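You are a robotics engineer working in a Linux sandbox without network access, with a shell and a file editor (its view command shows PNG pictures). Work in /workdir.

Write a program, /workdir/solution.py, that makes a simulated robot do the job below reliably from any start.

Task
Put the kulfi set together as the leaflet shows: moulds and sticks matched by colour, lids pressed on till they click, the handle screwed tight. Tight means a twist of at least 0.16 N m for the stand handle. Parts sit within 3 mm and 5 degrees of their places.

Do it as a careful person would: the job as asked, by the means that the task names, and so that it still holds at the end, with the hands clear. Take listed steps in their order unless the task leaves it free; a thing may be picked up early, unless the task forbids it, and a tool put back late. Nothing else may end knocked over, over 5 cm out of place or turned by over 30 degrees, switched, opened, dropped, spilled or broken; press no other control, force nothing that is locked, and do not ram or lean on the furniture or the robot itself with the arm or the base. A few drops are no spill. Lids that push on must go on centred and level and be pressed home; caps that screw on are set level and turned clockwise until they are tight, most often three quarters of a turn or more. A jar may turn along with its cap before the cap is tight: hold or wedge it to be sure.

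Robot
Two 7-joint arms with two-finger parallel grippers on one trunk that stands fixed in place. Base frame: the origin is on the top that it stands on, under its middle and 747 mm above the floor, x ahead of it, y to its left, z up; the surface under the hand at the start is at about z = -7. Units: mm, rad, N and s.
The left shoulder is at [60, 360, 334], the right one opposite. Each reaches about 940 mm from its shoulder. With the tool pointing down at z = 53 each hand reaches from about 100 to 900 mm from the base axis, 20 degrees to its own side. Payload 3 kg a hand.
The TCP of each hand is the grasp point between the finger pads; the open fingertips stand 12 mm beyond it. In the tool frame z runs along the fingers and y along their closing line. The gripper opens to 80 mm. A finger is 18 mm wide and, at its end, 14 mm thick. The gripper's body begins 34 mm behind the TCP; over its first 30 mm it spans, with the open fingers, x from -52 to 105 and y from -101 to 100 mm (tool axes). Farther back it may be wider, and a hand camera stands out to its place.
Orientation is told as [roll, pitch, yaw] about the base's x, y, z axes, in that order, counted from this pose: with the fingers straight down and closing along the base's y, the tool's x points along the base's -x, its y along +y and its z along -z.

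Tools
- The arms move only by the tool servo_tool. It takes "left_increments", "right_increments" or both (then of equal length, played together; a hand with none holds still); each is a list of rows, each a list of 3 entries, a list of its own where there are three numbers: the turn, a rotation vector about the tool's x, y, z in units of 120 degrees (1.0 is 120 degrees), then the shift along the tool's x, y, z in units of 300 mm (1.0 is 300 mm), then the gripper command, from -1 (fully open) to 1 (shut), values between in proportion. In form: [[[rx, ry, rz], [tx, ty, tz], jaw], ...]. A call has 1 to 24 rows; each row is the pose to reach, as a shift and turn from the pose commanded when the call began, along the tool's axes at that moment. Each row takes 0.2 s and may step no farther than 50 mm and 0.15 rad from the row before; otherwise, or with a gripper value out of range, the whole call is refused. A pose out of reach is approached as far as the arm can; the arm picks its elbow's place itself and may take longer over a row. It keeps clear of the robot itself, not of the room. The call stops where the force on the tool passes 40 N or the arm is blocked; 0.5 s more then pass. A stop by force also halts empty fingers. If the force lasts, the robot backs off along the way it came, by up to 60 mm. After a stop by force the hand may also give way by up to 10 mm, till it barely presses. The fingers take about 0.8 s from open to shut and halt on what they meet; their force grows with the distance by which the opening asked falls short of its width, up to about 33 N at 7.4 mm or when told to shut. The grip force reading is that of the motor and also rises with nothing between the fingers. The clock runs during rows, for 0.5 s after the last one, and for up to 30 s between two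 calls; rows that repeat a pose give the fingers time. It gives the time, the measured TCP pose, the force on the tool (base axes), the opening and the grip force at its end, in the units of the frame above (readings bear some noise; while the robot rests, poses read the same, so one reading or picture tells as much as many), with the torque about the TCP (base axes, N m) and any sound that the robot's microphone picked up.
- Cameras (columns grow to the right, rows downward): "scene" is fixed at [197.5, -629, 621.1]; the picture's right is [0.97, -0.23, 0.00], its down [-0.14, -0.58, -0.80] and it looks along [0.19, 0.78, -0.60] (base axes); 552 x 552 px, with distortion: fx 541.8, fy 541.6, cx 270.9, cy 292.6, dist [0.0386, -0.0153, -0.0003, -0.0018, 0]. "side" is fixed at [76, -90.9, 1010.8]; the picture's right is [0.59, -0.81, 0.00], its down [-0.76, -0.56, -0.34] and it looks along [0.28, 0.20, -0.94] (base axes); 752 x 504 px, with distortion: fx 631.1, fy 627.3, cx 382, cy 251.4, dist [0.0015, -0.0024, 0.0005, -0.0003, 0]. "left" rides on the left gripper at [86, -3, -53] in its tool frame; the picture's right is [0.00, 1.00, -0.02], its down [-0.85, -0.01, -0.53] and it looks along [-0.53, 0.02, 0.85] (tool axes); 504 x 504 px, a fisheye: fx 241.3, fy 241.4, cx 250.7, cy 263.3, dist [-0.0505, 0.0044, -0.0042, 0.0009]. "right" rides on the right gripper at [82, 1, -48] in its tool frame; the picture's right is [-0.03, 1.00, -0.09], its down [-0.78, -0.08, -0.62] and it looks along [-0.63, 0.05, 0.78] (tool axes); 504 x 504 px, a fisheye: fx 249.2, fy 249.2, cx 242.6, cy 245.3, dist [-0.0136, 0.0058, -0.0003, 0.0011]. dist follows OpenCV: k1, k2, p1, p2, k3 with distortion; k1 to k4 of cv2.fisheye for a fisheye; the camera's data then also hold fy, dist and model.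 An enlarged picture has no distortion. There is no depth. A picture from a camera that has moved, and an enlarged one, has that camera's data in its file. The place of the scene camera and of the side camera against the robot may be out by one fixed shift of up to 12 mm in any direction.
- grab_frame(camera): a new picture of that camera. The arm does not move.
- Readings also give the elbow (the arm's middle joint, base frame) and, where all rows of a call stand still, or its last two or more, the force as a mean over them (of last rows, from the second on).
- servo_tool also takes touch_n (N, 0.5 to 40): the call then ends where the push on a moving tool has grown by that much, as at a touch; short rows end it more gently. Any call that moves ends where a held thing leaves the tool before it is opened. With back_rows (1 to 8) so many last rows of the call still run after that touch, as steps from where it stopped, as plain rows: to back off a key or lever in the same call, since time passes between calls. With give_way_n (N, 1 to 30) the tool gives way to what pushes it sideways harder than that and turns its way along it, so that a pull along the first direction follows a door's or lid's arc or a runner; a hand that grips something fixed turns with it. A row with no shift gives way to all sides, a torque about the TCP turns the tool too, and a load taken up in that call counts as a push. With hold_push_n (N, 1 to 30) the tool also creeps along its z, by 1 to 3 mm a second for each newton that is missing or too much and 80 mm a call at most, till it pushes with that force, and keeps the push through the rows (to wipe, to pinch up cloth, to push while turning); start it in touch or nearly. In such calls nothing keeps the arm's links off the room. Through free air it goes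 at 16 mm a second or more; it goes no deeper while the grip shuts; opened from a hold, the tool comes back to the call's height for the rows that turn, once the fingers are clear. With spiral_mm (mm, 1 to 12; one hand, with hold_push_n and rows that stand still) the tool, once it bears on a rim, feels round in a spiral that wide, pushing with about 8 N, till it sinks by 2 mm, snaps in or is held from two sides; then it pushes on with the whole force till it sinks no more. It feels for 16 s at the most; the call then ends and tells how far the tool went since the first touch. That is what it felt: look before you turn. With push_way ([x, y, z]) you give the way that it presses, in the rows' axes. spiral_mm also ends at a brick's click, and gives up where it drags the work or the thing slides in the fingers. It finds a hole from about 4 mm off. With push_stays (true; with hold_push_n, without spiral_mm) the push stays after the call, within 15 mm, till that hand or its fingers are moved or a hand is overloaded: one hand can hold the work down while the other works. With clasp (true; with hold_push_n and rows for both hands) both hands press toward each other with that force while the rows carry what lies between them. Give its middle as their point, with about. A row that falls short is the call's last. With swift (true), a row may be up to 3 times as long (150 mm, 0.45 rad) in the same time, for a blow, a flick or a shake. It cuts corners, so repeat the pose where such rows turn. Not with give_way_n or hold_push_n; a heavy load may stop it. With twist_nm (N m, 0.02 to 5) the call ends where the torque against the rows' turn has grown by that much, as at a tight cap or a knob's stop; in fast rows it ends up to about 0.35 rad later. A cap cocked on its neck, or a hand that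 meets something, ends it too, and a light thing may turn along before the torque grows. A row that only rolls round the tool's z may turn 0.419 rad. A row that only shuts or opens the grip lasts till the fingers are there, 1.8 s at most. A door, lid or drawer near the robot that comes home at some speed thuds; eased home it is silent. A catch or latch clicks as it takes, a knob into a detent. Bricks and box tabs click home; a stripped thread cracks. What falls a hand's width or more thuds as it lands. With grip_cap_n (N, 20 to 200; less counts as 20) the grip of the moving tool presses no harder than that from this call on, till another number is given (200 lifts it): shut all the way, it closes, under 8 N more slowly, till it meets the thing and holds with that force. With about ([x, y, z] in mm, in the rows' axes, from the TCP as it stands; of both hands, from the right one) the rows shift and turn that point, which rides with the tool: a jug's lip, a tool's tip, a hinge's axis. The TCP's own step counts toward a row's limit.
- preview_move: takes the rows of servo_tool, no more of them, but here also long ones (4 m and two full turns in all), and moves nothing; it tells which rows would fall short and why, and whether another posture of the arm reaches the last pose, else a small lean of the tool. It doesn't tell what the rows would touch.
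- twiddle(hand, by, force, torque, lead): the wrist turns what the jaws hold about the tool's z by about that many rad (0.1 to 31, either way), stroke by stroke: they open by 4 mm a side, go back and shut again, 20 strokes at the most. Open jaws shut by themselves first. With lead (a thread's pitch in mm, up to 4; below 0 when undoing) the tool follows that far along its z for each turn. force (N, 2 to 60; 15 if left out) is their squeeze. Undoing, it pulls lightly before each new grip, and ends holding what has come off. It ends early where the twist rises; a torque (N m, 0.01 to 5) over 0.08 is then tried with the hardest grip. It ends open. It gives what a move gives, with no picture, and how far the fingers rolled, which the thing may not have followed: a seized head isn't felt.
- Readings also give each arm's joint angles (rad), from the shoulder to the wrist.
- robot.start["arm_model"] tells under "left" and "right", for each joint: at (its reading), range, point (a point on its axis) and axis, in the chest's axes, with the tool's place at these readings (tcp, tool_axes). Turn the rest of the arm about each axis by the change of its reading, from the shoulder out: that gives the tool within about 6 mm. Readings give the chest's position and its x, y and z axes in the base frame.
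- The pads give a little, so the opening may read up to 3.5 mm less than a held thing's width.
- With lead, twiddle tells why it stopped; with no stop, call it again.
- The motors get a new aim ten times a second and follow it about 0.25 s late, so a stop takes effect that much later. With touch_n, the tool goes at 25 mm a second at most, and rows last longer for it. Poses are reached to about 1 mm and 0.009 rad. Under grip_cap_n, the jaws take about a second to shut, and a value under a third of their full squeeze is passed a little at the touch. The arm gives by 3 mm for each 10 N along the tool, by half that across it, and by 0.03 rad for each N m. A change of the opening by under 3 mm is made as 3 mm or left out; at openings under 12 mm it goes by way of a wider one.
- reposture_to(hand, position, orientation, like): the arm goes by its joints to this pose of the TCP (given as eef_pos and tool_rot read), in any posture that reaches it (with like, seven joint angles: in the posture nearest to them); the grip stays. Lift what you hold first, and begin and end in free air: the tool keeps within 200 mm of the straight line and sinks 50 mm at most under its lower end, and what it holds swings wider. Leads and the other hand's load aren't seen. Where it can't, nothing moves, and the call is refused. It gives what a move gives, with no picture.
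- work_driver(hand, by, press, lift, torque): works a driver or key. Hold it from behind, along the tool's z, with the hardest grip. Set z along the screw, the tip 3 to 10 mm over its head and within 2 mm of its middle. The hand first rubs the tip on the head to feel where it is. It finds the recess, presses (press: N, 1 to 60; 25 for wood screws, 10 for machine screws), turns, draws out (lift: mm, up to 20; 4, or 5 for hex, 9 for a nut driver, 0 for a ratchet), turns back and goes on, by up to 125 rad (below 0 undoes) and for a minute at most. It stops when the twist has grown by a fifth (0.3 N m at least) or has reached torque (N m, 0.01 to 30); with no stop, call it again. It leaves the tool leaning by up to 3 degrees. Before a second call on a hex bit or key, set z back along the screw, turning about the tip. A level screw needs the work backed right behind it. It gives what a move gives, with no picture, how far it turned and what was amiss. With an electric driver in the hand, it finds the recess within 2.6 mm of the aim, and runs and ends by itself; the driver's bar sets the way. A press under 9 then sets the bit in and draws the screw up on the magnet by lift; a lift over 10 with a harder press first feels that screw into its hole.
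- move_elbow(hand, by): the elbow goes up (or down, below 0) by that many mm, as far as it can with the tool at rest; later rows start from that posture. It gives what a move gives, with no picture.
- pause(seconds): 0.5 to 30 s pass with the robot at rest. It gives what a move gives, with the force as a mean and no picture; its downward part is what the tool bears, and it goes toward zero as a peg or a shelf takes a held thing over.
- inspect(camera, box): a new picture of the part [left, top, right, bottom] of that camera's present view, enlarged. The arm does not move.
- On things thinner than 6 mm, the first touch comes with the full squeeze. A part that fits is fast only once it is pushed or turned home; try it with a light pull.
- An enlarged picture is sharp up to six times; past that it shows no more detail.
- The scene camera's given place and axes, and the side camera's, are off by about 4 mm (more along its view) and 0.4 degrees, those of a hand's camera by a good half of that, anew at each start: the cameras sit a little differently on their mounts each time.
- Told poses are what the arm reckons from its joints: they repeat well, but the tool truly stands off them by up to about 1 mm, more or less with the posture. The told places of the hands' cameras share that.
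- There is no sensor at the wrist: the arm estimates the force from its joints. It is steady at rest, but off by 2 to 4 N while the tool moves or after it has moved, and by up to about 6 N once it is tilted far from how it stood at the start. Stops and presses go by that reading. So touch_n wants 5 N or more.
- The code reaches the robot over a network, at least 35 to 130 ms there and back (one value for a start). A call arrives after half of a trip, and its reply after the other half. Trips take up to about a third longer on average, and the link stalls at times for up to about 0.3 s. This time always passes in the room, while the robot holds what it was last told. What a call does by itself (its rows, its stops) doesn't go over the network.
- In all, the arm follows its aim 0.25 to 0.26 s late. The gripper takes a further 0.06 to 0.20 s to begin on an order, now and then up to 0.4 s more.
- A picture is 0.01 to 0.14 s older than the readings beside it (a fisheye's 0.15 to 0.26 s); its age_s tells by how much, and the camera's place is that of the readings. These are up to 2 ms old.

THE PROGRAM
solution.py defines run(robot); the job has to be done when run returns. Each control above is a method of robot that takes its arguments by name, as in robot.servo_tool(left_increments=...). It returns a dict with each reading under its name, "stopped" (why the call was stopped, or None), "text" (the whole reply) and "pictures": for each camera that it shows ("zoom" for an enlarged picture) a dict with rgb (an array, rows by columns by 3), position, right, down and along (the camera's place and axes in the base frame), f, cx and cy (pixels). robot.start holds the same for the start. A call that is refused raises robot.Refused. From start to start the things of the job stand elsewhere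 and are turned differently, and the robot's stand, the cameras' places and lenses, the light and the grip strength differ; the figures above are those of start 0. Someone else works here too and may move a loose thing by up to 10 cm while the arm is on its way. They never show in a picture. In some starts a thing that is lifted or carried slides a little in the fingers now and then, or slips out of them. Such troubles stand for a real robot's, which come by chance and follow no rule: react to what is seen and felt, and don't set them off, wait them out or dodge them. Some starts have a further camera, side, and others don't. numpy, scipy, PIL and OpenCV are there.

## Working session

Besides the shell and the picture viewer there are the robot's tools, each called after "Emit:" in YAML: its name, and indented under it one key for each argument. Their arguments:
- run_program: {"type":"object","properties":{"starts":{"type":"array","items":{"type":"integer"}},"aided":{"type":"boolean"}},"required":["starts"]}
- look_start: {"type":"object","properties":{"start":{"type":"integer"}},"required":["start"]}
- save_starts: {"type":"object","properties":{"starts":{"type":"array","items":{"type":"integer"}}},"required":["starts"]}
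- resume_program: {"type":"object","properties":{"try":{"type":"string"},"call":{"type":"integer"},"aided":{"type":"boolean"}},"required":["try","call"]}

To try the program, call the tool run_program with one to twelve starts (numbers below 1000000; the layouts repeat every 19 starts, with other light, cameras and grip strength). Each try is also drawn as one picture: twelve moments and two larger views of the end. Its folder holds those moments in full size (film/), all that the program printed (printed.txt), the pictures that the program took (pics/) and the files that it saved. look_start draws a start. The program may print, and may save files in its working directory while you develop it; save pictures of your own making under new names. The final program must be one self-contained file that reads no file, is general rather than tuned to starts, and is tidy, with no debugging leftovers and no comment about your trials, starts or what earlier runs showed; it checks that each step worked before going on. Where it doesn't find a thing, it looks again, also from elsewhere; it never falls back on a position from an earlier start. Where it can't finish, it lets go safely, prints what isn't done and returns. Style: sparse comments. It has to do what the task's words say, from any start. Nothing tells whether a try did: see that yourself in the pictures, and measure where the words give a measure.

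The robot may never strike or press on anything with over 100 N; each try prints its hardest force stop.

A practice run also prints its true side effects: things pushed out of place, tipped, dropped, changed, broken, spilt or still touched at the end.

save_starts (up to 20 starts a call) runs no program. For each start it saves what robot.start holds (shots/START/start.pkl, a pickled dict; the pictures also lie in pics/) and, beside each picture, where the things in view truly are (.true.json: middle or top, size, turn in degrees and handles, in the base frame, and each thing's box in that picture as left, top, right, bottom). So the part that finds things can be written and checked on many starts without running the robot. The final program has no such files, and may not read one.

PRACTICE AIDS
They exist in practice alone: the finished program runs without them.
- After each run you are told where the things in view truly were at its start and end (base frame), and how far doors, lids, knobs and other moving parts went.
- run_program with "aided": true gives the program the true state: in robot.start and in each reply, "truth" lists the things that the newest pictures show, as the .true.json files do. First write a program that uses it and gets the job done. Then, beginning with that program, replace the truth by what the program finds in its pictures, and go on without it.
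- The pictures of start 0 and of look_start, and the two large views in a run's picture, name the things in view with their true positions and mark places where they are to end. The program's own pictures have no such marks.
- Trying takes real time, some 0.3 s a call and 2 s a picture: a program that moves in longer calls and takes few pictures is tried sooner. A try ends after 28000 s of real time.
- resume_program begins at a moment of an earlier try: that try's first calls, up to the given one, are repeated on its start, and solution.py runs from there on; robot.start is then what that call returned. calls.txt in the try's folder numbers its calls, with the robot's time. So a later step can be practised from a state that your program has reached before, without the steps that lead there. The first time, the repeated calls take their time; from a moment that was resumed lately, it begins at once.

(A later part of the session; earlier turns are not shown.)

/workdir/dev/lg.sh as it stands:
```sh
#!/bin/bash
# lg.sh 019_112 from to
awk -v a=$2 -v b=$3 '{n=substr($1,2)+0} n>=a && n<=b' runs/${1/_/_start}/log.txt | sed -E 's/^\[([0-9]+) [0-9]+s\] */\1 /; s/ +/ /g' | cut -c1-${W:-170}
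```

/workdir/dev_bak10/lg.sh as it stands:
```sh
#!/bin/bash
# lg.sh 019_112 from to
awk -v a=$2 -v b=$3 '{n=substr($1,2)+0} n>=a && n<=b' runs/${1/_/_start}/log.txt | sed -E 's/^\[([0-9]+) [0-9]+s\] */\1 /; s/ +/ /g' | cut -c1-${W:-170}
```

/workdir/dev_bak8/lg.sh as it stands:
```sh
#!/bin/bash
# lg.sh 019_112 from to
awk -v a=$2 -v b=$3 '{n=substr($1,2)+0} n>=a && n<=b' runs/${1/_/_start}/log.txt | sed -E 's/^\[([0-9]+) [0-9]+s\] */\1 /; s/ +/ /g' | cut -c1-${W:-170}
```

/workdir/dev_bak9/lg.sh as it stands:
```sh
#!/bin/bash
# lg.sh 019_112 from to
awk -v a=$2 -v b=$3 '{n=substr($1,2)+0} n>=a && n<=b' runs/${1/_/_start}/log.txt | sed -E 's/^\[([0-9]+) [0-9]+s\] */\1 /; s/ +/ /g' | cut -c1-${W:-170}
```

Emit:
run_program:
  starts: [175,176,177,178,179,180,181,182,183,187]
  aided: true

```text
start 175: the program ran to its end; ended at 1378 s after 818 calls; force stops 0; side effects: none; picture: runs/035_start175/film.png
truly, at the start (base frame, mm): kulfi stand middle [344.0, 177.0, 33.0], turned -79.0 degrees; yellow kulfi mould middle [350.0, 485.0, 36.0], turned -142.0 degrees; yellow kulfi stick middle [427.0, -8.0, 53.0], turned -85.0 degrees; green kulfi mould middle [299.0, 455.0, 36.0], turned 88.0 degrees; green kulfi stick middle [435.0, -94.0, 53.0], turned -85.0 degrees; pink kulfi mould middle [403.0, 546.0, 36.0], turned -86.0 degrees; pink kulfi stick middle [423.0, 34.0, 53.0], turned -85.0 degrees; yellow kulfi mould middle [352.0, 385.0, 36.0], turned -94.0 degrees; yellow kulfi stick middle [440.0, -137.0, 53.0], turned -85.0 degrees; green kulfi mould middle [296.0, 380.0, 36.0], turned 94.0 degrees; green kulfi stick middle [444.0, -180.0, 53.0], turned -85.0 degrees; pink kulfi mould middle [303.0, 543.0, 36.0], turned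 140.0 degrees; pink kulfi stick middle [431.0, -52.0, 53.0], turned -85.0 degrees; stand handle middle [461.0, 432.0, 41.0], turned 49.0 degrees; mould lid middle [334.0, -58.0, 4.0], turned -169.0 degrees; mould lid middle [246.0, -3.0, 4.0], turned 179.0 degrees
truly, at the end (base frame, mm): kulfi stand middle [344.0, 178.0, 33.0], turned -83.0 degrees; yellow kulfi mould middle [352.0, 116.0, 40.0], turned -174.0 degrees; yellow kulfi stick middle [336.0, 240.0, 72.0], turned -75.0 degrees; green kulfi mould middle [286.0, 201.0, 40.0], turned -20.0 degrees; green kulfi stick middle [401.0, 154.0, 72.0], turned -78.0 degrees; pink kulfi mould middle [394.0, 216.0, 40.0], turned -117.0 degrees; pink kulfi stick middle [294.0, 141.0, 72.0], turned 35.0 degrees; yellow kulfi mould middle [336.0, 240.0, 40.0], turned -81.0 degrees; yellow kulfi stick middle [353.0, 116.0, 72.0], turned -86.0 degrees; green kulfi mould middle [401.0, 155.0, 40.0], turned 34.0 degrees; green kulfi stick middle [285.0, 201.0, 72.0], turned 23.0 degrees; pink kulfi mould middle [293.0, 140.0, 40.0], turned -48.0 degrees; pink kulfi stick middle [394.0, 215.0, 72.0], turned -36.0 degrees; stand handle middle [344.0, 178.0, 111.0], turned 83.0 degrees; mould lid middle [394.0, 216.0, 82.0], turned -132.0 degrees; mould lid middle [336.0, 240.0, 82.0], turned -179.0 degrees
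The kulfi set is assembled.
calls 818 time 1377.8

start 176: the program ran to its end; ended at 1494 s after 877 calls; force stops 0; side effects: none; picture: runs/035_start176/film.png
truly, at the start (base frame, mm): kulfi stand middle [344.0, 123.0, 41.0], turned -79.0 degrees; yellow kulfi mould middle [200.0, 494.0, 44.0], turned -131.0 degrees; yellow kulfi stick middle [437.0, -87.0, 59.0], turned -91.0 degrees; green kulfi mould middle [333.0, 401.0, 44.0], turned 39.0 degrees; green kulfi stick middle [439.0, -171.0, 59.0], turned -91.0 degrees; pink kulfi mould middle [236.0, 395.0, 44.0], turned -34.0 degrees; pink kulfi stick middle [438.0, -46.0, 59.0], turned -91.0 degrees; yellow kulfi mould middle [316.0, 308.0, 44.0], turned 80.0 degrees; yellow kulfi stick middle [436.0, -212.0, 59.0], turned -91.0 degrees; green kulfi mould middle [289.0, 471.0, 44.0], turned -45.0 degrees; green kulfi stick middle [436.0, -255.0, 59.0], turned -91.0 degrees; pink kulfi mould middle [226.0, 288.0, 44.0], turned 78.0 degrees; pink kulfi stick middle [438.0, -128.0, 59.0], turned -91.0 degrees; stand handle middle [394.0, 371.0, 49.0], turned -118.0 degrees; mould lid middle [361.0, -163.0, 12.0], turned 86.0 degrees; mould lid middle [263.0, -40.0, 12.0], turned -12.0 degrees
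truly, at the end (base frame, mm): kulfi stand middle [343.0, 124.0, 41.0], turned -80.0 degrees; yellow kulfi mould middle [354.0, 64.0, 48.0], turned 177.0 degrees; yellow kulfi stick middle [354.0, 63.0, 79.0], turned -83.0 degrees; green kulfi mould middle [400.0, 103.0, 48.0], turned 53.0 degrees; green kulfi stick middle [400.0, 103.0, 79.0], turned -90.0 degrees; pink kulfi mould middle [390.0, 163.0, 48.0], turned -37.0 degrees; pink kulfi stick middle [297.0, 83.0, 79.0], turned -158.0 degrees; yellow kulfi mould middle [332.0, 184.0, 48.0], turned 156.0 degrees; yellow kulfi stick middle [332.0, 184.0, 79.0], turned -73.0 degrees; green kulfi mould middle [285.0, 144.0, 48.0], turned 165.0 degrees; green kulfi stick middle [285.0, 145.0, 79.0], turned 23.0 degrees; pink kulfi mould middle [296.0, 84.0, 48.0], turned 33.0 degrees; pink kulfi stick middle [390.0, 163.0, 79.0], turned -134.0 degrees; stand handle middle [343.0, 124.0, 116.0], turned 29.0 degrees; mould lid middle [390.0, 163.0, 88.0], turned 91.0 degrees; mould lid middle [332.0, 184.0, 88.0], turned 4.0 degrees
The kulfi set is assembled.
calls 877 time 1493.7

start 177: the program ran to its end; ended at 1553 s after 932 calls; force stops 0; side effects: none; picture: runs/035_start177/film.png
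truly, at the start (base frame, mm): kulfi stand middle [358.0, -22.0, 37.0], turned -97.0 degrees; yellow kulfi mould middle [274.0, -391.0, 40.0], turned 89.0 degrees; yellow kulfi stick middle [464.0, 355.0, 58.0], turned -86.0 degrees; green kulfi mould middle [342.0, -410.0, 40.0], turned 87.0 degrees; green kulfi stick middle [470.0, 262.0, 58.0], turned -86.0 degrees; pink kulfi mould middle [297.0, -217.0, 40.0], turned 127.0 degrees; pink kulfi stick middle [460.0, 402.0, 58.0], turned -86.0 degrees; yellow kulfi mould middle [362.0, -193.0, 40.0], turned -107.0 degrees; yellow kulfi stick middle [473.0, 215.0, 58.0], turned -86.0 degrees; green kulfi mould middle [258.0, -327.0, 40.0], turned -10.0 degrees; green kulfi stick middle [477.0, 168.0, 58.0], turned -86.0 degrees; pink kulfi mould middle [330.0, -278.0, 40.0], turned -117.0 degrees; pink kulfi stick middle [467.0, 308.0, 58.0], turned -86.0 degrees; stand handle middle [455.0, -342.0, 45.0], turned -118.0 degrees; mould lid middle [377.0, 276.0, 4.0], turned -3.0 degrees; mould lid middle [249.0, 353.0, 4.0], turned -169.0 degrees
truly, at the end (base frame, mm): kulfi stand middle [358.0, -22.0, 37.0], turned -97.0 degrees; yellow kulfi mould middle [349.0, -90.0, 44.0], turned 106.0 degrees; yellow kulfi stick middle [368.0, 45.0, 79.0], turned -96.0 degrees; green kulfi mould middle [412.0, -64.0, 44.0], turned 101.0 degrees; green kulfi stick middle [303.0, 18.0, 79.0], turned -156.0 degrees; pink kulfi mould middle [295.0, -49.0, 44.0], turned 172.0 degrees; pink kulfi stick middle [421.0, 4.0, 79.0], turned -117.0 degrees; yellow kulfi mould middle [367.0, 45.0, 44.0], turned -99.0 degrees; yellow kulfi stick middle [349.0, -90.0, 79.0], turned -105.0 degrees; green kulfi mould middle [303.0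, 19.0, 44.0], turned 123.0 degrees; green kulfi stick middle [413.0, -64.0, 79.0], turned -98.0 degrees; pink kulfi mould middle [420.0, 4.0, 44.0], turned 154.0 degrees; pink kulfi stick middle [295.0, -49.0, 79.0], turned -156.0 degrees; stand handle middle [358.0, -22.0, 121.0], turned 127.0 degrees; mould lid middle [412.0, -64.0, 90.0], turned -64.0 degrees; mould lid middle [295.0, -49.0, 90.0], turned 23.0 degrees
The kulfi set is assembled.
calls 932 time 1552.7

start 178: the program ran to its end; ended at 1771 s after 1040 calls; force stops 0; side effects: none; picture: runs/035_start178/film.png
truly, at the start (base frame, mm): kulfi stand middle [386.0, 187.0, 43.0], turned -101.0 degrees; yellow kulfi mould middle [391.0, 540.0, 46.0], turned 178.0 degrees; yellow kulfi stick middle [455.0, -30.0, 63.0], turned -92.0 degrees; green kulfi mould middle [373.0, 349.0, 46.0], turned 119.0 degrees; green kulfi stick middle [450.0, -121.0, 63.0], turned -92.0 degrees; pink kulfi mould middle [417.0, 451.0, 46.0], turned -107.0 degrees; pink kulfi stick middle [456.0, 15.0, 63.0], turned -92.0 degrees; yellow kulfi mould middle [293.0, 344.0, 46.0], turned -110.0 degrees; yellow kulfi stick middle [449.0, -166.0, 63.0], turned -92.0 degrees; green kulfi mould middle [309.0, 412.0, 46.0], turned -69.0 degrees; green kulfi stick middle [447.0, -213.0, 63.0], turned -92.0 degrees; pink kulfi mould middle [317.0, 552.0, 46.0], turned -89.0 degrees; pink kulfi stick middle [453.0, -74.0, 63.0], turned -92.0 degrees; stand handle middle [460.0, 393.0, 51.0], turned -85.0 degrees; mould lid middle [390.0, -85.0, 11.0], turned -65.0 degrees; mould lid middle [252.0, 4.0, 11.0], turned -39.0 degrees
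truly, at the end (base frame, mm): kulfi stand middle [386.0, 187.0, 43.0], turned -101.0 degrees; yellow kulfi mould middle [374.0, 123.0, 50.0], turned 6.0 degrees; yellow kulfi stick middle [399.0, 252.0, 84.0], turned -90.0 degrees; green kulfi mould middle [437.0, 144.0, 50.0], turned 37.0 degrees; green kulfi stick middle [437.0, 143.0, 84.0], turned -117.0 degrees; pink kulfi mould middle [450.0, 208.0, 50.0], turned -146.0 degrees; pink kulfi stick middle [450.0, 208.0, 84.0], turned -60.0 degrees; yellow kulfi mould middle [400.0, 252.0, 50.0], turned -36.0 degrees; yellow kulfi stick middle [374.0, 123.0, 84.0], turned -110.0 degrees; green kulfi mould middle [337.0, 232.0, 50.0], turned -24.0 degrees; green kulfi stick middle [337.0, 233.0, 84.0], turned -7.0 degrees; pink kulfi mould middle [323.0, 167.0, 50.0], turned 97.0 degrees; pink kulfi stick middle [323.0, 168.0, 84.0], turned 32.0 degrees; stand handle middle [386.0, 187.0, 125.0], turned -155.0 degrees; mould lid middle [337.0, 232.0, 94.0], turned -134.0 degrees; mould lid middle [450.0, 208.0, 94.0], turned -51.0 degrees
The kulfi set is assembled.
calls 1040 time 1770.6

start 179: the program ran to its end; ended at 1517 s after 883 calls; force stops 0; side effects: none; picture: runs/035_start179/film.png
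truly, at the start (base frame, mm): kulfi stand middle [338.0, 164.0, 43.0], turned -103.0 degrees; yellow kulfi mould middle [372.0, 440.0, 46.0], turned -113.0 degrees; yellow kulfi stick middle [458.0, -45.0, 63.0], turned -89.0 degrees; green kulfi mould middle [304.0, 569.0, 46.0], turned 165.0 degrees; green kulfi stick middle [456.0, -135.0, 63.0], turned -89.0 degrees; pink kulfi mould middle [430.0, 520.0, 46.0], turned -21.0 degrees; pink kulfi stick middle [456.0, 0.0, 63.0], turned -89.0 degrees; yellow kulfi mould middle [305.0, 467.0, 46.0], turned 15.0 degrees; yellow kulfi stick middle [459.0, -181.0, 63.0], turned -89.0 degrees; green kulfi mould middle [360.0, 351.0, 46.0], turned 44.0 degrees; green kulfi stick middle [460.0, -227.0, 63.0], turned -89.0 degrees; pink kulfi mould middle [264.0, 362.0, 46.0], turned 76.0 degrees; pink kulfi stick middle [457.0, -88.0, 63.0], turned -89.0 degrees; stand handle middle [456.0, 379.0, 51.0], turned 148.0 degrees; mould lid middle [360.0, -95.0, 11.0], turned 160.0 degrees; mould lid middle [250.0, -32.0, 11.0], turned -68.0 degrees
truly, at the end (base frame, mm): kulfi stand middle [337.0, 165.0, 43.0], turned -105.0 degrees; yellow kulfi mould middle [320.0, 101.0, 50.0], turned 172.0 degrees; yellow kulfi stick middle [354.0, 229.0, 84.0], turned -96.0 degrees; green kulfi mould middle [289.0, 211.0, 50.0], turned -170.0 degrees; green kulfi stick middle [384.0, 118.0, 84.0], turned -54.0 degrees; pink kulfi mould middle [401.0, 182.0, 50.0], turned 15.0 degrees; pink kulfi stick middle [401.0, 181.0, 84.0], turned -95.0 degrees; yellow kulfi mould middle [354.0, 229.0, 50.0], turned 37.0 degrees; yellow kulfi stick middle [321.0, 101.0, 84.0], turned 115.0 degrees; green kulfi mould middle [384.0, 118.0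, 50.0], turned 43.0 degrees; green kulfi stick middle [290.0, 211.0, 84.0], turned -30.0 degrees; pink kulfi mould middle [273.0, 147.0, 50.0], turned -89.0 degrees; pink kulfi stick middle [273.0, 146.0, 84.0], turned 36.0 degrees; stand handle middle [337.0, 165.0, 125.0], turned 97.0 degrees; mould lid middle [354.0, 229.0, 94.0], turned -133.0 degrees; mould lid middle [401.0, 182.0, 94.0], turned -83.0 degrees
The kulfi set is assembled.
calls 883 time 1516.7

start 180: the program ran to its end; ended at 1588 s after 922 calls; force stops 0; side effects: none; picture: runs/035_start180/film.png
truly, at the start (base frame, mm): kulfi stand middle [363.0, 182.0, 43.0], turned -85.0 degrees; yellow kulfi mould middle [400.0, 576.0, 46.0], turned 39.0 degrees; yellow kulfi stick middle [443.0, -37.0, 63.0], turned -88.0 degrees; green kulfi mould middle [272.0, 498.0, 46.0], turned -31.0 degrees; green kulfi stick middle [449.0, -127.0, 63.0], turned -88.0 degrees; pink kulfi mould middle [303.0, 571.0, 46.0], turned -135.0 degrees; pink kulfi stick middle [442.0, 7.0, 63.0], turned -88.0 degrees; yellow kulfi mould middle [284.0, 383.0, 46.0], turned 90.0 degrees; yellow kulfi stick middle [448.0, -171.0, 63.0], turned -88.0 degrees; green kulfi mould middle [373.0, 458.0, 46.0], turned 114.0 degrees; green kulfi stick middle [452.0, -217.0, 63.0], turned -88.0 degrees; pink kulfi mould middle [367.0, 389.0, 46.0], turned -138.0 degrees; pink kulfi stick middle [446.0, -80.0, 63.0], turned -88.0 degrees; stand handle middle [471.0, 406.0, 51.0], turned -96.0 degrees; mould lid middle [350.0, -121.0, 12.0], turned -9.0 degrees; mould lid middle [243.0, -5.0, 12.0], turned 104.0 degrees
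truly, at the end (base frame, mm): kulfi stand middle [363.0, 184.0, 43.0], turned -88.0 degrees; yellow kulfi mould middle [365.0, 120.0, 50.0], turned -118.0 degrees; yellow kulfi stick middle [366.0, 119.0, 84.0], turned -105.0 degrees; green kulfi mould middle [306.0, 215.0, 50.0], turned 163.0 degrees; green kulfi stick middle [422.0, 155.0, 84.0], turned -89.0 degrees; pink kulfi mould middle [418.0, 220.0, 50.0], turned 179.0 degrees; pink kulfi stick middle [418.0, 221.0, 84.0], turned -79.0 degrees; yellow kulfi mould middle [361.0, 249.0, 50.0], turned 173.0 degrees; yellow kulfi stick middle [361.0, 250.0, 84.0], turned -19.0 degrees; green kulfi mould middle [421.0, 155.0, 50.0], turned -19.0 degrees; green kulfi stick middle [306.0, 216.0, 84.0], turned 75.0 degrees; pink kulfi mould middle [307.0, 149.0, 50.0], turned 139.0 degrees; pink kulfi stick middle [307.0, 149.0, 84.0], turned -52.0 degrees; stand handle middle [363.0, 184.0, 124.0], turned -49.0 degrees; mould lid middle [361.0, 249.0, 94.0], turned 23.0 degrees; mould lid middle [418.0, 220.0, 94.0], turned 109.0 degrees
The kulfi set is assembled.
calls 922 time 1587.5

start 181: the program ran to its end; ended at 1628 s after 976 calls; force stops 0; side effects: none; picture: runs/035_start181/film.png
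truly, at the start (base frame, mm): kulfi stand middle [319.0, 206.0, 42.0], turned -100.0 degrees; yellow kulfi mould middle [218.0, 426.0, 45.0], turned -51.0 degrees; yellow kulfi stick middle [461.0, 3.0, 63.0], turned -88.0 degrees; green kulfi mould middle [240.0, 594.0, 45.0], turned 37.0 degrees; green kulfi stick middle [464.0, -92.0, 63.0], turned -88.0 degrees; pink kulfi mould middle [310.0, 519.0, 45.0], turned 117.0 degrees; pink kulfi stick middle [459.0, 50.0, 63.0], turned -88.0 degrees; yellow kulfi mould middle [297.0, 449.0, 45.0], turned -11.0 degrees; yellow kulfi stick middle [466.0, -139.0, 63.0], turned -88.0 degrees; green kulfi mould middle [219.0, 529.0, 45.0], turned 75.0 degrees; green kulfi stick middle [468.0, -186.0, 63.0], turned -88.0 degrees; pink kulfi mould middle [326.0, 592.0, 45.0], turned -72.0 degrees; pink kulfi stick middle [462.0, -44.0, 63.0], turned -88.0 degrees; stand handle middle [411.0, 473.0, 50.0], turned -106.0 degrees; mould lid middle [329.0, -63.0, 9.0], turned 37.0 degrees; mould lid middle [239.0, 2.0, 9.0], turned 152.0 degrees
truly, at the end (base frame, mm): kulfi stand middle [319.0, 206.0, 42.0], turned -100.0 degrees; yellow kulfi mould middle [307.0, 138.0, 49.0], turned -118.0 degrees; yellow kulfi stick middle [306.0, 137.0, 84.0], turned 1.0 degrees; green kulfi mould middle [372.0, 163.0, 49.0], turned -97.0 degrees; green kulfi stick middle [265.0, 251.0, 84.0], turned -21.0 degrees; pink kulfi mould middle [253.0, 182.0, 49.0], turned -35.0 degrees; pink kulfi stick middle [254.0, 182.0, 84.0], turned -58.0 degrees; yellow kulfi mould middle [330.0, 274.0, 49.0], turned 49.0 degrees; yellow kulfi stick middle [330.0, 274.0, 84.0], turned -75.0 degrees; green kulfi mould middle [265.0, 250.0, 49.0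], turned 88.0 degrees; green kulfi stick middle [371.0, 163.0, 85.0], turned -112.0 degrees; pink kulfi mould middle [383.0, 230.0, 49.0], turned -137.0 degrees; pink kulfi stick middle [382.0, 230.0, 84.0], turned -75.0 degrees; stand handle middle [319.0, 206.0, 127.0], turned -99.0 degrees; mould lid middle [383.0, 230.0, 95.0], turned 47.0 degrees; mould lid middle [330.0, 274.0, 95.0], turned 129.0 degrees
The kulfi set is assembled.
calls 976 time 1627.5

start 182: the program ran to its end; ended at 1522 s after 955 calls; force stops 0; side effects: none; picture: runs/035_start182/film.png
truly, at the start (base frame, mm): kulfi stand middle [353.0, 92.0, 41.0], turned -71.0 degrees; yellow kulfi mould middle [311.0, 350.0, 44.0], turned 109.0 degrees; yellow kulfi stick middle [436.0, -124.0, 61.0], turned -93.0 degrees; green kulfi mould middle [338.0, 292.0, 44.0], turned -8.0 degrees; green kulfi stick middle [432.0, -216.0, 61.0], turned -93.0 degrees; pink kulfi mould middle [251.0, 297.0, 44.0], turned -101.0 degrees; pink kulfi stick middle [438.0, -79.0, 61.0], turned -93.0 degrees; yellow kulfi mould middle [226.0, 379.0, 44.0], turned -25.0 degrees; yellow kulfi stick middle [430.0, -262.0, 61.0], turned -93.0 degrees; green kulfi mould middle [378.0, 443.0, 44.0], turned -98.0 degrees; green kulfi stick middle [428.0, -308.0, 61.0], turned -93.0 degrees; pink kulfi mould middle [255.0, 487.0, 44.0], turned 119.0 degrees; pink kulfi stick middle [434.0, -170.0, 61.0], turned -93.0 degrees; stand handle middle [458.0, 304.0, 49.0], turned -171.0 degrees; mould lid middle [356.0, -162.0, 9.0], turned -167.0 degrees; mould lid middle [234.0, -90.0, 9.0], turned 134.0 degrees
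truly, at the end (base frame, mm): kulfi stand middle [353.0, 93.0, 41.0], turned -72.0 degrees; yellow kulfi mould middle [332.0, 155.0, 48.0], turned 161.0 degrees; yellow kulfi stick middle [374.0, 30.0, 82.0], turned -88.0 degrees; green kulfi mould middle [288.0, 107.0, 48.0], turned -90.0 degrees; green kulfi stick middle [289.0, 107.0, 82.0], turned -83.0 degrees; pink kulfi mould middle [398.0, 141.0, 48.0], turned 12.0 degrees; pink kulfi stick middle [398.0, 141.0, 82.0], turned -28.0 degrees; yellow kulfi mould middle [374.0, 30.0, 48.0], turned -77.0 degrees; yellow kulfi stick middle [332.0, 156.0, 82.0], turned -68.0 degrees; green kulfi mould middle [419.0, 79.0, 48.0], turned -90.0 degrees; green kulfi stick middle [419.0, 80.0, 82.0], turned -73.0 degrees; pink kulfi mould middle [310.0, 43.0, 48.0], turned 7.0 degrees; pink kulfi stick middle [310.0, 43.0, 82.0], turned -148.0 degrees; stand handle middle [353.0, 93.0, 123.0], turned -48.0 degrees; mould lid middle [398.0, 141.0, 93.0], turned -93.0 degrees; mould lid middle [374.0, 30.0, 93.0], turned 157.0 degrees
The kulfi set is assembled.
calls 955 time 1521.7

start 183: the program ran to its end; ended at 1460 s after 866 calls; force stops 0; side effects: none; picture: runs/035_start183/film.png
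truly, at the start (base frame, mm): kulfi stand middle [386.0, 130.0, 34.0], turned -89.0 degrees; yellow kulfi mould middle [371.0, -29.0, 37.0], turned 92.0 degrees; yellow kulfi stick middle [539.0, 465.0, 52.0], turned -100.0 degrees; green kulfi mould middle [368.0, -218.0, 37.0], turned 99.0 degrees; green kulfi stick middle [525.0, 385.0, 52.0], turned -100.0 degrees; pink kulfi mould middle [276.0, -210.0, 37.0], turned 48.0 degrees; pink kulfi stick middle [546.0, 506.0, 52.0], turned -100.0 degrees; yellow kulfi mould middle [289.0, -37.0, 37.0], turned -145.0 degrees; yellow kulfi stick middle [519.0, 344.0, 52.0], turned -100.0 degrees; green kulfi mould middle [345.0, -136.0, 37.0], turned -163.0 degrees; green kulfi stick middle [512.0, 304.0, 52.0], turned -100.0 degrees; pink kulfi mould middle [283.0, -136.0, 37.0], turned -43.0 degrees; pink kulfi stick middle [533.0, 424.0, 52.0], turned -100.0 degrees; stand handle middle [432.0, -182.0, 42.0], turned -148.0 degrees; mould lid middle [439.0, 401.0, 5.0], turned -38.0 degrees; mould lid middle [377.0, 519.0, 5.0], turned -109.0 degrees
truly, at the end (base frame, mm): kulfi stand middle [387.0, 128.0, 34.0], turned -91.0 degrees; yellow kulfi mould middle [386.0, 69.0, 40.0], turned 18.0 degrees; yellow kulfi stick middle [387.0, 68.0, 70.0], turned -102.0 degrees; green kulfi mould middle [337.0, 159.0, 40.0], turned -163.0 degrees; green kulfi stick middle [439.0, 98.0, 70.0], turned -80.0 degrees; pink kulfi mould middle [440.0, 158.0, 40.0], turned 123.0 degrees; pink kulfi stick middle [440.0, 158.0, 70.0], turned -135.0 degrees; yellow kulfi mould middle [389.0, 187.0, 40.0], turned -34.0 degrees; yellow kulfi stick middle [389.0, 187.0, 70.0], turned -41.0 degrees; green kulfi mould middle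 [438.0, 98.0, 40.0], turned 167.0 degrees; green kulfi stick middle [337.0, 159.0, 70.0], turned 47.0 degrees; pink kulfi mould middle [336.0, 99.0, 40.0], turned -164.0 degrees; pink kulfi stick middle [337.0, 98.0, 70.0], turned -143.0 degrees; stand handle middle [387.0, 128.0, 107.0], turned -164.0 degrees; mould lid middle [386.0, 69.0, 80.0], turned -112.0 degrees; mould lid middle [336.0, 99.0, 80.0], turned 100.0 degrees
The kulfi set is assembled.
calls 866 time 1459.7

start 187: the program ran to its end; ended at 1453 s after 882 calls; force stops 0; side effects: none; picture: runs/035_start187/film.png
truly, at the start (base frame, mm): kulfi stand middle [349.0, 120.0, 39.0], turned -83.0 degrees; yellow kulfi mould middle [314.0, -173.0, 42.0], turned -150.0 degrees; yellow kulfi stick middle [507.0, 499.0, 59.0], turned -93.0 degrees; green kulfi mould middle [260.0, -151.0, 42.0], turned 21.0 degrees; green kulfi stick middle [503.0, 412.0, 59.0], turned -93.0 degrees; pink kulfi mould middle [267.0, -234.0, 42.0], turned -57.0 degrees; pink kulfi stick middle [510.0, 543.0, 59.0], turned -93.0 degrees; yellow kulfi mould middle [332.0, -72.0, 42.0], turned 90.0 degrees; yellow kulfi stick middle [502.0, 368.0, 59.0], turned -93.0 degrees; green kulfi mould middle [283.0, -35.0, 42.0], turned -104.0 degrees; green kulfi stick middle [499.0, 325.0, 59.0], turned -93.0 degrees; pink kulfi mould middle [332.0, -270.0, 42.0], turned 84.0 degrees; pink kulfi stick middle [505.0, 455.0, 59.0], turned -93.0 degrees; stand handle middle [408.0, -186.0, 47.0], turned 149.0 degrees; mould lid middle [397.0, 424.0, 9.0], turned 100.0 degrees; mould lid middle [336.0, 535.0, 9.0], turned -84.0 degrees
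truly, at the end (base frame, mm): kulfi stand middle [350.0, 120.0, 39.0], turned -84.0 degrees; yellow kulfi mould middle [342.0, 182.0, 46.0], turned -104.0 degrees; yellow kulfi stick middle [358.0, 57.0, 79.0], turned 172.0 degrees; green kulfi mould middle [292.0, 145.0, 46.0], turned -99.0 degrees; green kulfi stick middle [408.0, 94.0, 79.0], turned -96.0 degrees; pink kulfi mould middle [401.0, 157.0, 46.0], turned -108.0 degrees; pink kulfi stick middle [401.0, 156.0, 79.0], turned -136.0 degrees; yellow kulfi mould middle [357.0, 57.0, 46.0], turned 114.0 degrees; yellow kulfi stick middle [343.0, 182.0, 79.0], turned -168.0 degrees; green kulfi mould middle [408.0, 95.0, 46.0], turned -134.0 degrees; green kulfi stick middle [292.0, 145.0, 79.0], turned 103.0 degrees; pink kulfi mould middle [298.0, 82.0, 46.0], turned -119.0 degrees; pink kulfi stick middle [298.0, 81.0, 79.0], turned 143.0 degrees; stand handle middle [350.0, 120.0, 118.0], turned 115.0 degrees; mould lid middle [408.0, 95.0, 89.0], turned 41.0 degrees; mould lid middle [401.0, 157.0, 89.0], turned -105.0 degrees
The kulfi set is assembled.
calls 882 time 1453.2
```

```bash
cd /workdir; for d in runs/035_*; do echo == $d; grep -E "TROUBLE|reposture|SHOVE|REMOVE|thud" $d/log.txt | cut -c1-140; done
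```

```text
== runs/035_start175
== runs/035_start176
== runs/035_start177
== runs/035_start178
[43 60s]   !! reposture_to  [[0.26, -0.389, 0.009, 2.512, 0.003, 1.018, 0.267], [-0.141, -0.349, -0.12, 2.527, -0.049, 0.962, -0.225], [459.
[170 340s]   !! reposture_to  [[0.262, -0.387, 0.005, 2.51, 0.002, 1.023, 0.265], [0.319, -0.412, -0.565, 2.524, -0.257, 0.984, -0.065], [45
[544 938s] TROUBLE the white lid is not where it was
[642 1087s] PLAN DRAG white lid [ 382.2 -113.6    1.5] az1.00 left SHOVE[-32.6  12.7   0. ] cost11.3/0.5 cpu16
[692 1176s] PLAN DRAG white lid [ 386.  -147.9    2.2] az1.00 left SHOVE[-24.7 -24.7   0. ] cost11.7/0.6 cpu13
== runs/035_start179
[165 346s]   !! reposture_to  [[0.276, -0.389, -0.007, 2.51, -0.002, 1.021, 0.271], [0.187, -0.377, -0.438, 2.519, -0.188, 0.983, -0.115], [
[332 613s] TROUBLE the right arm did not get there (out of reach)
== runs/035_start180
[478 877s]   !! reposture_to  [[-0.112, -0.426, -0.628, 2.517, -0.295, 0.998, -0.532], [0.26, -0.389, 0.007, 2.512, 0.002, 1.018, 0.267], [3
== runs/035_start181
[105 147s]   !! reposture_to  [[-0.815, -0.347, -0.031, 2.525, -0.014, 0.965, -0.84], [0.255, -0.393, 0.016, 2.517, 0.005, 1.012, 0.267], [3
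[791 1327s] TROUBLE the green stick slipped out of the fingers
== runs/035_start182
[250 449s] TROUBLE the green mould does not go in
== runs/035_start183
[728 1248s]   !! reposture_to  [[0.255, -0.391, 0.012, 2.513, 0.007, 1.019, 0.264], [-0.068, -0.353, -0.192, 2.525, -0.079, 0.963, -0.202], 
== runs/035_start187
```

```bash
cd /workdir && dev/lg.sh 035_182 195 320 | cut -c1-190; dev/lg.sh 035_179 325 335 | cut -c1-330
```

```text
195 fit locate green mould q0.97 d[ 0.2 0.5 -0.5] tilt0.1/0.1 err[ 0.2 -0.4 -0.5] tt0
195 fit locate green mould q0.96 d[ 0. 0. -0.] tilt0.0/0.1 err[ 0.2 -0.4 -0.5] tt0
195 BOOK green mould home [ 0.2 0.4 -0.5] tilt0.1 err[ 0.2 -0.4 -0.5] tt0
195 PLAN green mould [338.2 290.5 0.7] az1.00 right lean-12 w45.8 cost1.0/0.3 cpu2
208 fit locate green mould q0.93 d[-0.1 2.4 -1.3] tilt0.1/0.1 err[ 0.1 0.9 -0.2] tt0
208 fit locate green mould q0.94 d[ 0. 0. -0.1] tilt0.0/0.2 err[ 0.1 0.9 -0.4] tt0
212 fit locate green mould q0.88 d[ 0. 0.1 -0.2] tilt0.0/0.2 err[ 0.1 1.1 -0.6] tt0
212 fit locate green mould q0.88 d[ 0. -0. -0.] tilt0.0/0.2 err[ 0.1 1.1 -0.6] tt0
214 feel 8 free left over [-0.5 -0.2 -0.4] F [ 0.8 -1. 0.6]
215 width 43.7 q [0.95, 0.75, 0.23, 1.71, -0.19, 0.49, -0.17]
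222 fit locate_held green mould q0.60 d[ 1.6 1.3 -0.1] tilt0.2/0.4 err[ 2.4 1.9 -1. ] tt0
224 fit locate_held green mould q0.55 d[0.3 0.3 0.1] tilt0.3/0.4 err[ 2.7 2.2 -1.2] tt0
224 fit locate_stand stand q0.95 d[0.3 1.3 0. ] yaw-0.2 err[ 0.4 -0.1] tt0
224 SEAT green mould 2 q [0.91, -0.09, 0.22, 2.4, -0.13, 0.64, 0.56]
228 fit locate_held green mould q0.52 d[ 0.7 0.6 -0.2] tilt0.2/0.3 err[ 2.7 2.4 -0.3] tt1
230 fit locate_held green mould q0.52 d[-0. -0. 0.] tilt0.1/25.7 err[-3.5 -2.7 0.8] tt1
231 fit locate_stand stand q1.00 d[-0.1 0.6 0. ] yaw-0.0 err[0.3 0.6] tt0
233 feel 6 touch left over [0.4 0.7 9.7] F [ 3.5 0.5 -0.6]
236 fit locate_held green mould q0.51 d[ 0.3 0.2 -0. ] tilt0.4/0.4 err[ 2.9 3. -1.4] tt0
238 fit locate_held green mould q0.52 d[ 0.1 0.2 -0. ] tilt0.1/25.9 err[-3. -2. -0.3] tt0
239 fit locate_stand stand q1.00 d[-0.2 0.2 -0. ] yaw0.0 err[0.1 0.8] tt0
241 feel 6 touch left over [ 0.9 0.8 11. ] F [4.1 1.5 0.4]
244 fit locate_held green mould q0.50 d[0.1 0.1 0. ] tilt0.2/0.2 err[ 2.8 3.4 -0.9] tt1
246 fit locate_held green mould q0.53 d[-0. 0.1 -0. ] tilt0.0/26.0 err[-2.5 -1.1 0.1] tt1
247 fit locate_stand stand q0.98 d[ 0.2 -0.2 0. ] yaw0.0 err[1.3 0.6] tt0
249 feel 6 touch left over [ 0.9 0.8 11.6] F [ 2.1 -0.1 -1.2]
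250 TROUBLE the green mould does not go in
284 SURVEY 6 views 16 of 16 cpu6 stand [353.7 91.6 -3.3] | pm256,485 pm252,296 ym226,378 ym312,350 wl334,-96 wl355,-163 wl233,-92 wl241,-260 wl335,-265 wl236,-163 ps438,-
294 fit locate_held green mould q0.56 d[0.2 0.1 0.1] tilt0.3/1.4 err[ 4.2 1. -0.5] tt1
296 fit locate_held green mould q0.61 d[0.1 0. 0.1] tilt0.1/1.1 err[ 3.1 0.8 -0.3] tt1
296 fit locate_stand stand q0.98 d[0.7 1.2 0. ] yaw0.1 err[ 1.4 -0.2] tt0
296 SEAT green mould 2 q [0.71, -0.06, 0.45, 2.32, -0.24, 0.8, 1.32]
300 fit locate_held green mould q0.51 d[-0.2 -0.1 0.1] tilt0.0/0.1 err[ 4. 0.9 -1.4] tt1
302 fit locate_held green mould q0.62 d[0. 0.1 0.1] tilt0.1/0.4 err[ 2.2 0.5 -1. ] tt1
303 fit locate_stand stand q0.98 d[-0.4 0.4 0. ] yaw-0.0 err[1. 0.2] tt0
305 feel 6 touch left over [0.6 0.8 6.9] F [ 2.6 -0.9 -0.7]
309 fit locate_stand stand q0.98 d[-0.5 -0.3 -0. ] yaw-0.0 err[ 0.6 -0.1] tt0
310 fit locate green mould q0.89 d[0. 1.1 0. ] tilt0.2/0.2 err[0.8 0.8 0. ] tt0
310 fit locate green mould q0.88 d[ 0. 0. -0.] tilt0.0/0.2 err[0.8 0.8 0. ] tt0
310 BOOK green mould home [-0.1 1.2 0. ] tilt0.2 err[0.8 0.8 0. ] tt0
310 PLAN pink mould [255.8 485.4 0.7] az1.00 left lean36 w45.8 cost1.3/0.6 cpu2
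326 feel 8 free left over [-0.1 0. 0.2] F [0.2 1.1 2.6]
327 width 42.6 q [1.0, 1.0, 0.26, 1.25, 0.49, 0.99, 1.24]
331 !! servo_tool ['right hand out of reach, approached as far as the arm can: row 1 (row 1: the arm would meet the other arm; short by 8.0 mm and 0.14 rad)', [-0.333, -0
332 TROUBLE the right arm did not get there (out of reach)
```

```bash
cd /workdir && cat dev/rec.py | head -40; python dev/rec.py runs/035_start182 222,224,228,230 2 600; sed -n 60,238p dev/b_vision.py
```

```text
# offline access to rec.pkl of debug runs
import sys,glob,pickle; sys.path.insert(0,'/workdir/dev')
import clean; from clean import *
from sheet import sheet
np.set_printoptions(suppress=True,precision=2,linewidth=200)
import json,functools
@functools.cache
def index(run):
    o={}
    for f in sorted(glob.glob(f'{run}/pics/*.json')):
        if 'true' not in f: d=json.load(open(f)); o[key(d)]=f[:-4]+'png'
    return o
def key(d): return tuple(round(float(x),3) for x in [*d['position'],d['f'],d['cx'],d.get('age_s',0)])
def image(run,pic):
    return cv2.imread(index(run)[key(pic)])[...,::-1].copy()
def build(run,o):
    if isinstance(o,tuple) and o and o[0]=='B': return Body(*o[1:])
    if isinstance(o,tuple) and o and o[0]=='S':
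        s=Stand(o[1],0,o[3],o[4]); s.axes=o[2]; s.fitted=o[5]; return s
    if isinstance(o,tuple) and o and o[0]=='V':
        pic=dict(o[2]); pic['rgb']=cv2.imdecode(pic['enc'],1) if 'enc' in pic else image(run,pic)
        v=View(pic,*o[3:]); v.n=o[1]; v.raw=pic['rgb']; return v
    if isinstance(o,list): return [build(run,x) for x in o]
    return o
def records(run,typ=None,who=None,kind=None,n=None):
    for t,w,data,truth in pickle.load(open(f'{run}/rec.pkl','rb')):
        if typ and t!=typ or who and w not in who.split(','): continue
        if kind and (data[1][1] if data[1][0]=='B' else 'stand')!=kind: continue
        if n and data[0][1] not in n: continue
        yield w,build(run,data),truth
def overlay(view,things,blockers=(),label='',k=2,r=2,cols=((0,255,0),(0,0,255),(255,255,0))):
    im=view.raw[...,::-1].astype(np.float32); im=np.clip(255*(im/max(np.percentile(im,98),60))**0.8,0,255).astype(np.uint8)
    im=cv2.resize(im,None,fx=k,fy=k,interpolation=cv2.INTER_CUBIC)
    for i,t in enumerate(things):
        p,_,_=t.outline(view.position); p=p[view.shows(p,t.solids(),blockers)]
        for u,v in (view.project(p)+.5)*k-.5: cv2.circle(im,(int(round(u)),int(round(v))),r,cols[i%len(cols)],-1)
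    im=im[::-1,::-1].copy(); cv2.putText(im,f'{view.n} {label}',(6,36),0,1.2,(0,255,255),2); return im
if __name__=='__main__':
    # rec.py run n1,n2,.. [ncols width]
    run=sys.argv[1]; ns=[int(x) for x in sys.argv[2].split(',')]; ims=[]
        lit = (~np.isin(patches, corners[corners > 0])).astype(np.uint8)
        return cv2.erode(lit, np.ones((9, 9)), borderValue=0).astype(np.float32)

    def behind_hand(self, points):
        place, axes = self.tool
        eye = (self.position - place) @ axes
        way = (points - self.position) @ axes + 1e-9
        hidden = np.zeros(points.shape[:-1], bool)
        for low, high in hand_boxes(self.opening):
            a, b = (low - 1.2 - eye) / way, (high + 1.2 - eye) / way
            enter, leave = np.minimum(a, b).max(-1), np.maximum(a, b).min(-1)
            hidden |= (enter < leave) & (enter < 1) & (leave > 0)
        return hidden

    def mask_hand(self, held=()):
        """Takes the hand and what it holds out of `free`, for pictures of things that all lie beyond them."""
        pixels = np.stack(np.meshgrid(*[np.arange(1.5, n, 4) for n in self.size]), axis=-1)
        hand = self.behind_hand(self.position + 300 * self.rays(pixels)).astype(np.uint8)
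        for part in held:
            cv2.fillConvexPoly(hand, cv2.convexHull((self.project(part.hull()) / 4).astype(np.int32)), 1)
        hand = cv2.resize(cv2.dilate(hand, np.ones((3, 3))), self.free.shape[::-1])
        self.free = self.free * (1 - hand)

    def without(self, bodies, margin=1):
        view, free = copy.copy(self), self.free.copy()
        for body in bodies:
            cv2.fillConvexPoly(free, cv2.convexHull(np.rint(self.project(body.hull())).astype(np.int32)), 0)
        view.free = cv2.erode(free, np.ones((margin, margin)))
        return view

    def of_held(self, share):
        """The view in which a part looks round that the fingers press to this share of its width.

        It takes no heed of colour, because a held part is seen at a glancing angle, where it mirrors the room.
        """
        place, closing = self.tool[0], self.tool[1][:, 1]
        warp = np.eye(3) - (1 - share) * np.outer(closing, closing)
        view = copy.copy(self)
        view.position = place + np.linalg.solve(warp, self.position - place)
        view.axes, view.opening, view.colour_blind = warp @ self.axes, self.opening / share, True
        return view

    def mask(self, colour, least=0.0, slack=1.0):
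        hue, saturation, value = cv2.split(cv2.cvtColor(self.rgb, cv2.COLOR_RGB2HSV))
        if colour == "white":
            return ((saturation < 0.16 + (slack - 1) / 2) & (value > 40)).astype(np.float32)
        middle, width, floor = HUES[colour]
        near = np.abs((hue - middle + 180) % 360 - 180) < width * slack
        return (near & (saturation > max(floor, least) / slack) & (saturation * value > 5)).astype(np.float32)

    def shows(self, points, own, blockers):
        shown = (sample(self.free, self.project(points)) > 0.99) & ~self.behind_hand(points)
        steps = np.r_[0.4, 0.8, 1.3, np.arange(2, 12), np.arange(12, 200, 2.5)]
        for body in own:
            shown &= self.passes(points, body, -0.12, steps) | body.contains(points, -0.8)
        for body in blockers:
            shown &= self.passes(points, body, 0.0, steps)
        return shown

    def passes(self, points, body, grow, steps):
        """Whether the line of sight to each point misses the body."""
        way = unit(self.position - points)
        clear = np.linalg.norm(np.cross(body.centre - points, way), axis=1) > np.hypot(body.radius, body.height / 2)
        rows = np.flatnonzero(~clear)
        steps = np.minimum(steps, np.linalg.norm(self.position - points[rows], axis=1)[:, None])
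        clear[rows] = ~body.contains(points[rows, None] + steps[..., None] * way[rows, None], grow).any(1)
        return clear

    def edges(self, thing, blockers, reach):
        """The strongest edges across the outline: its points and normals, their offsets in mm and weights."""
        points, tangents, colours = thing.outline(self.position)
        keep = self.shows(points, thing.solids(), blockers)
        points, tangents, colours = points[keep], tangents[keep], colours[keep]
        normals = unit(np.cross(tangents, points - self.position))
        pixel = self.pixel_size(thing.centre)
        step = pixel / 2
        offsets = np.arange(-reach - 3 * pixel, reach + 3 * pixel, step)
        lines = points[:, None] + normals[:, None] * offsets[:, None]
        strips = [self.project(lines + tangents[:, None] * pixel * k) for k in (0, -1.5, 1.5)]
        profile = np.mean([sample(self.rgb, strip) for strip in strips], axis=0)
        slope = np.linalg.norm(profile[:, 2:] - profile[:, :-2], axis=-1)
        before, here, after = slope[:, :-2], slope[:, 1:-1], slope[:, 2:]
        place = offsets[2:-2] + step * np.clip((after - before) / (2 * (2 * here - before - after) + 1e-6), -1, 1)
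        tinted = np.ones(profile.shape[:2], np.float32)
        for colour in () if self.colour_blind else set(colours):
            near = cv2.dilate(self.mask(colour, slack=1.3), np.ones((5, 5)))
            tinted[colours == colour] = sample(near * self.free, strips[0][colours == colour])
        weight = np.maximum(here - 0.8, 0)
        weight = weight / (weight + 3) * ((here >= before) & (here > after)) * tinted[:, 2:-2]
        best = np.argsort(-weight, axis=1)[:, :6]
        return points, normals, np.take_along_axis(place, best, 1), np.take_along_axis(weight, best, 1)

    def agreement(self, part):
        """How strong the edges are on the part's outline. Its ends, which tell most of its pose, count for half."""
        points, _, offsets, weights = self.edges(part, (), 1.2)
        match = (weights * np.exp(-0.5 * (offsets / 0.3) ** 2)).max(1)
        level = (points - part.foot) @ part.axis / part.height
        zones = level < 0.01, level < 0.5, level > 0.5, level > 0.99
        return np.mean([match[zone].sum() / (zone.sum() + 1) for zone in zones])

    def pixel_size(self, point):
        across = unit(np.cross(point - self.position, self.axes[:, 1]))
        return 1 / np.linalg.norm(self.project(point + across) - self.project(point))


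def freedom(shift, spin, axes=np.eye(3)):
    """Typical errors along and about three axes, as rows of (shift, turn)."""
    rows = np.zeros((6, 6))
    rows[:3, :3], rows[3:, 3:] = (axes * shift).T, (axes * spin).T
    return rows[np.r_[shift, spin] > 0]


def fit_outline(views, thing, moves, blockers=(), pivot=None):
    """Moves `thing` until its outline lies on the pictures' edges. Also gives the share that does."""
    pivot = thing.centre if pivot is None else pivot
    fine = max(0.15 if len(views) == 1 else 0.3, 0.7 * min(view.pixel_size(thing.centre) for view in views))
    spread = np.linalg.norm(moves[:, :3], axis=1).max() + 50 * np.linalg.norm(moves[:, 3:], axis=1).max()
    random = np.random.default_rng(0)
    state = np.zeros(len(moves))

    def placed():
        twist = state @ moves
        return thing.moved(twist[:3], twist[3:], pivot)

    for reach in (min(2.5 * spread, 14) + 1, 3.0, 1.2):
        edges = [view.edges(placed(), blockers, reach) for view in views]
        points, normals, offsets, weights = map(np.vstack, zip(*edges))
        if len(points) < 25:
            return thing, 0.0
        slopes = np.c_[normals, np.cross(points - pivot, normals)] @ moves.T
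        offsets = offsets + (slopes @ state)[:, None]
        if reach > 3:
            pool, some = state[None], slice(None, None, len(points) // 700 + 1)
            for width, blur in ((1.2, spread / 4), (0.35, spread / 8), (0.12, spread / 16)):
                tries = pool[random.integers(len(pool), size=700)] + width * random.normal(size=(700, len(moves)))
                miss = (offsets[some] - (tries @ slopes[some].T)[..., None]).astype(np.float32) / max(blur, 2 * fine)
                score = (weights[some] / (1 + miss ** 2)).max(-1).mean(-1) - 0.002 * (tries ** 2).sum(1)
                pool = tries[np.argsort(-score)[:20]]
            state = pool[0]
        for blur in np.array([3, 3, 2, 2, 1.5, 1.2, 1.2]) * fine:
            miss = offsets - (slopes @ state)[:, None]
            trust = weights * np.exp(-0.5 * (miss / blur) ** 2)
            rows, best = np.arange(len(points)), trust.argmax(1)
            weighted = slopes.T * trust[rows, best] / (3 * fine) ** 2
            state = np.linalg.solve(weighted @ slopes + np.eye(len(moves)), weighted @ offsets[rows, best])
    miss = np.abs(offsets - (slopes @ state)[:, None])
    return placed(), float(((miss < 2 * fine) & (weights > 0.25)).any(1).mean())


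def fit_held(view, part, squash, slack):
    """Fits a part that is between the fingers, which may press it to a share of its width."""
    view, (place, axes) = view.of_held(squash), view.tool
    moves = freedom(slack * np.array([1, 0.3, 1.5]), slack * np.array([0.012, 0.025, 0.012]), axes)
    part, _ = fit_outline([view], part, moves, pivot=place + PAD_MIDDLE * axes[:, 2])
    return part, view.agreement(part)


def between_pads(view, part, squash):
    """Whether the part lies against both pads without reaching into them."""
    place, axes = view.tool
    return all(part.contains(place + box_points(low - grow, high + grow, 2) @ axes.T, 0).any() == (grow > 0)
               for low, high in hand_boxes((view.opening + PAD_GIVE) / squash)[:2] for grow in (2, -2.5))


def search_held(view, part, squash):
    """Finds a held part that may have slid out along its axis and swung round between the fingers."""
    place, axes = view.tool
    guesses = [part.moved(-slide * part.axis, 0 * UP, place).moved(0, angle * axes[:, 1], place)
               for angle in np.arange(-0.8, 0.9, 0.16) for slide in np.arange(0, part.height / 3, 8)]
    for count, slack in ((6, 3.5), (3, 3.5), (1, 1.5)):
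        fits = sorted((fit_held(view, guess, squash, slack) for guess in guesses), key=QUALITY, reverse=True)
        guesses = [found for found, _ in fits if between_pads(view, found, squash)][:count] or [part]
    return guesses[0]


def ground_grid(bounds, step, height):
    xs, ys = (np.arange(low, high, step) for low, high in bounds)
    return np.stack(np.meshgrid(xs, ys, [height], indexing="ij"), axis=-1)[:, :, 0]
```

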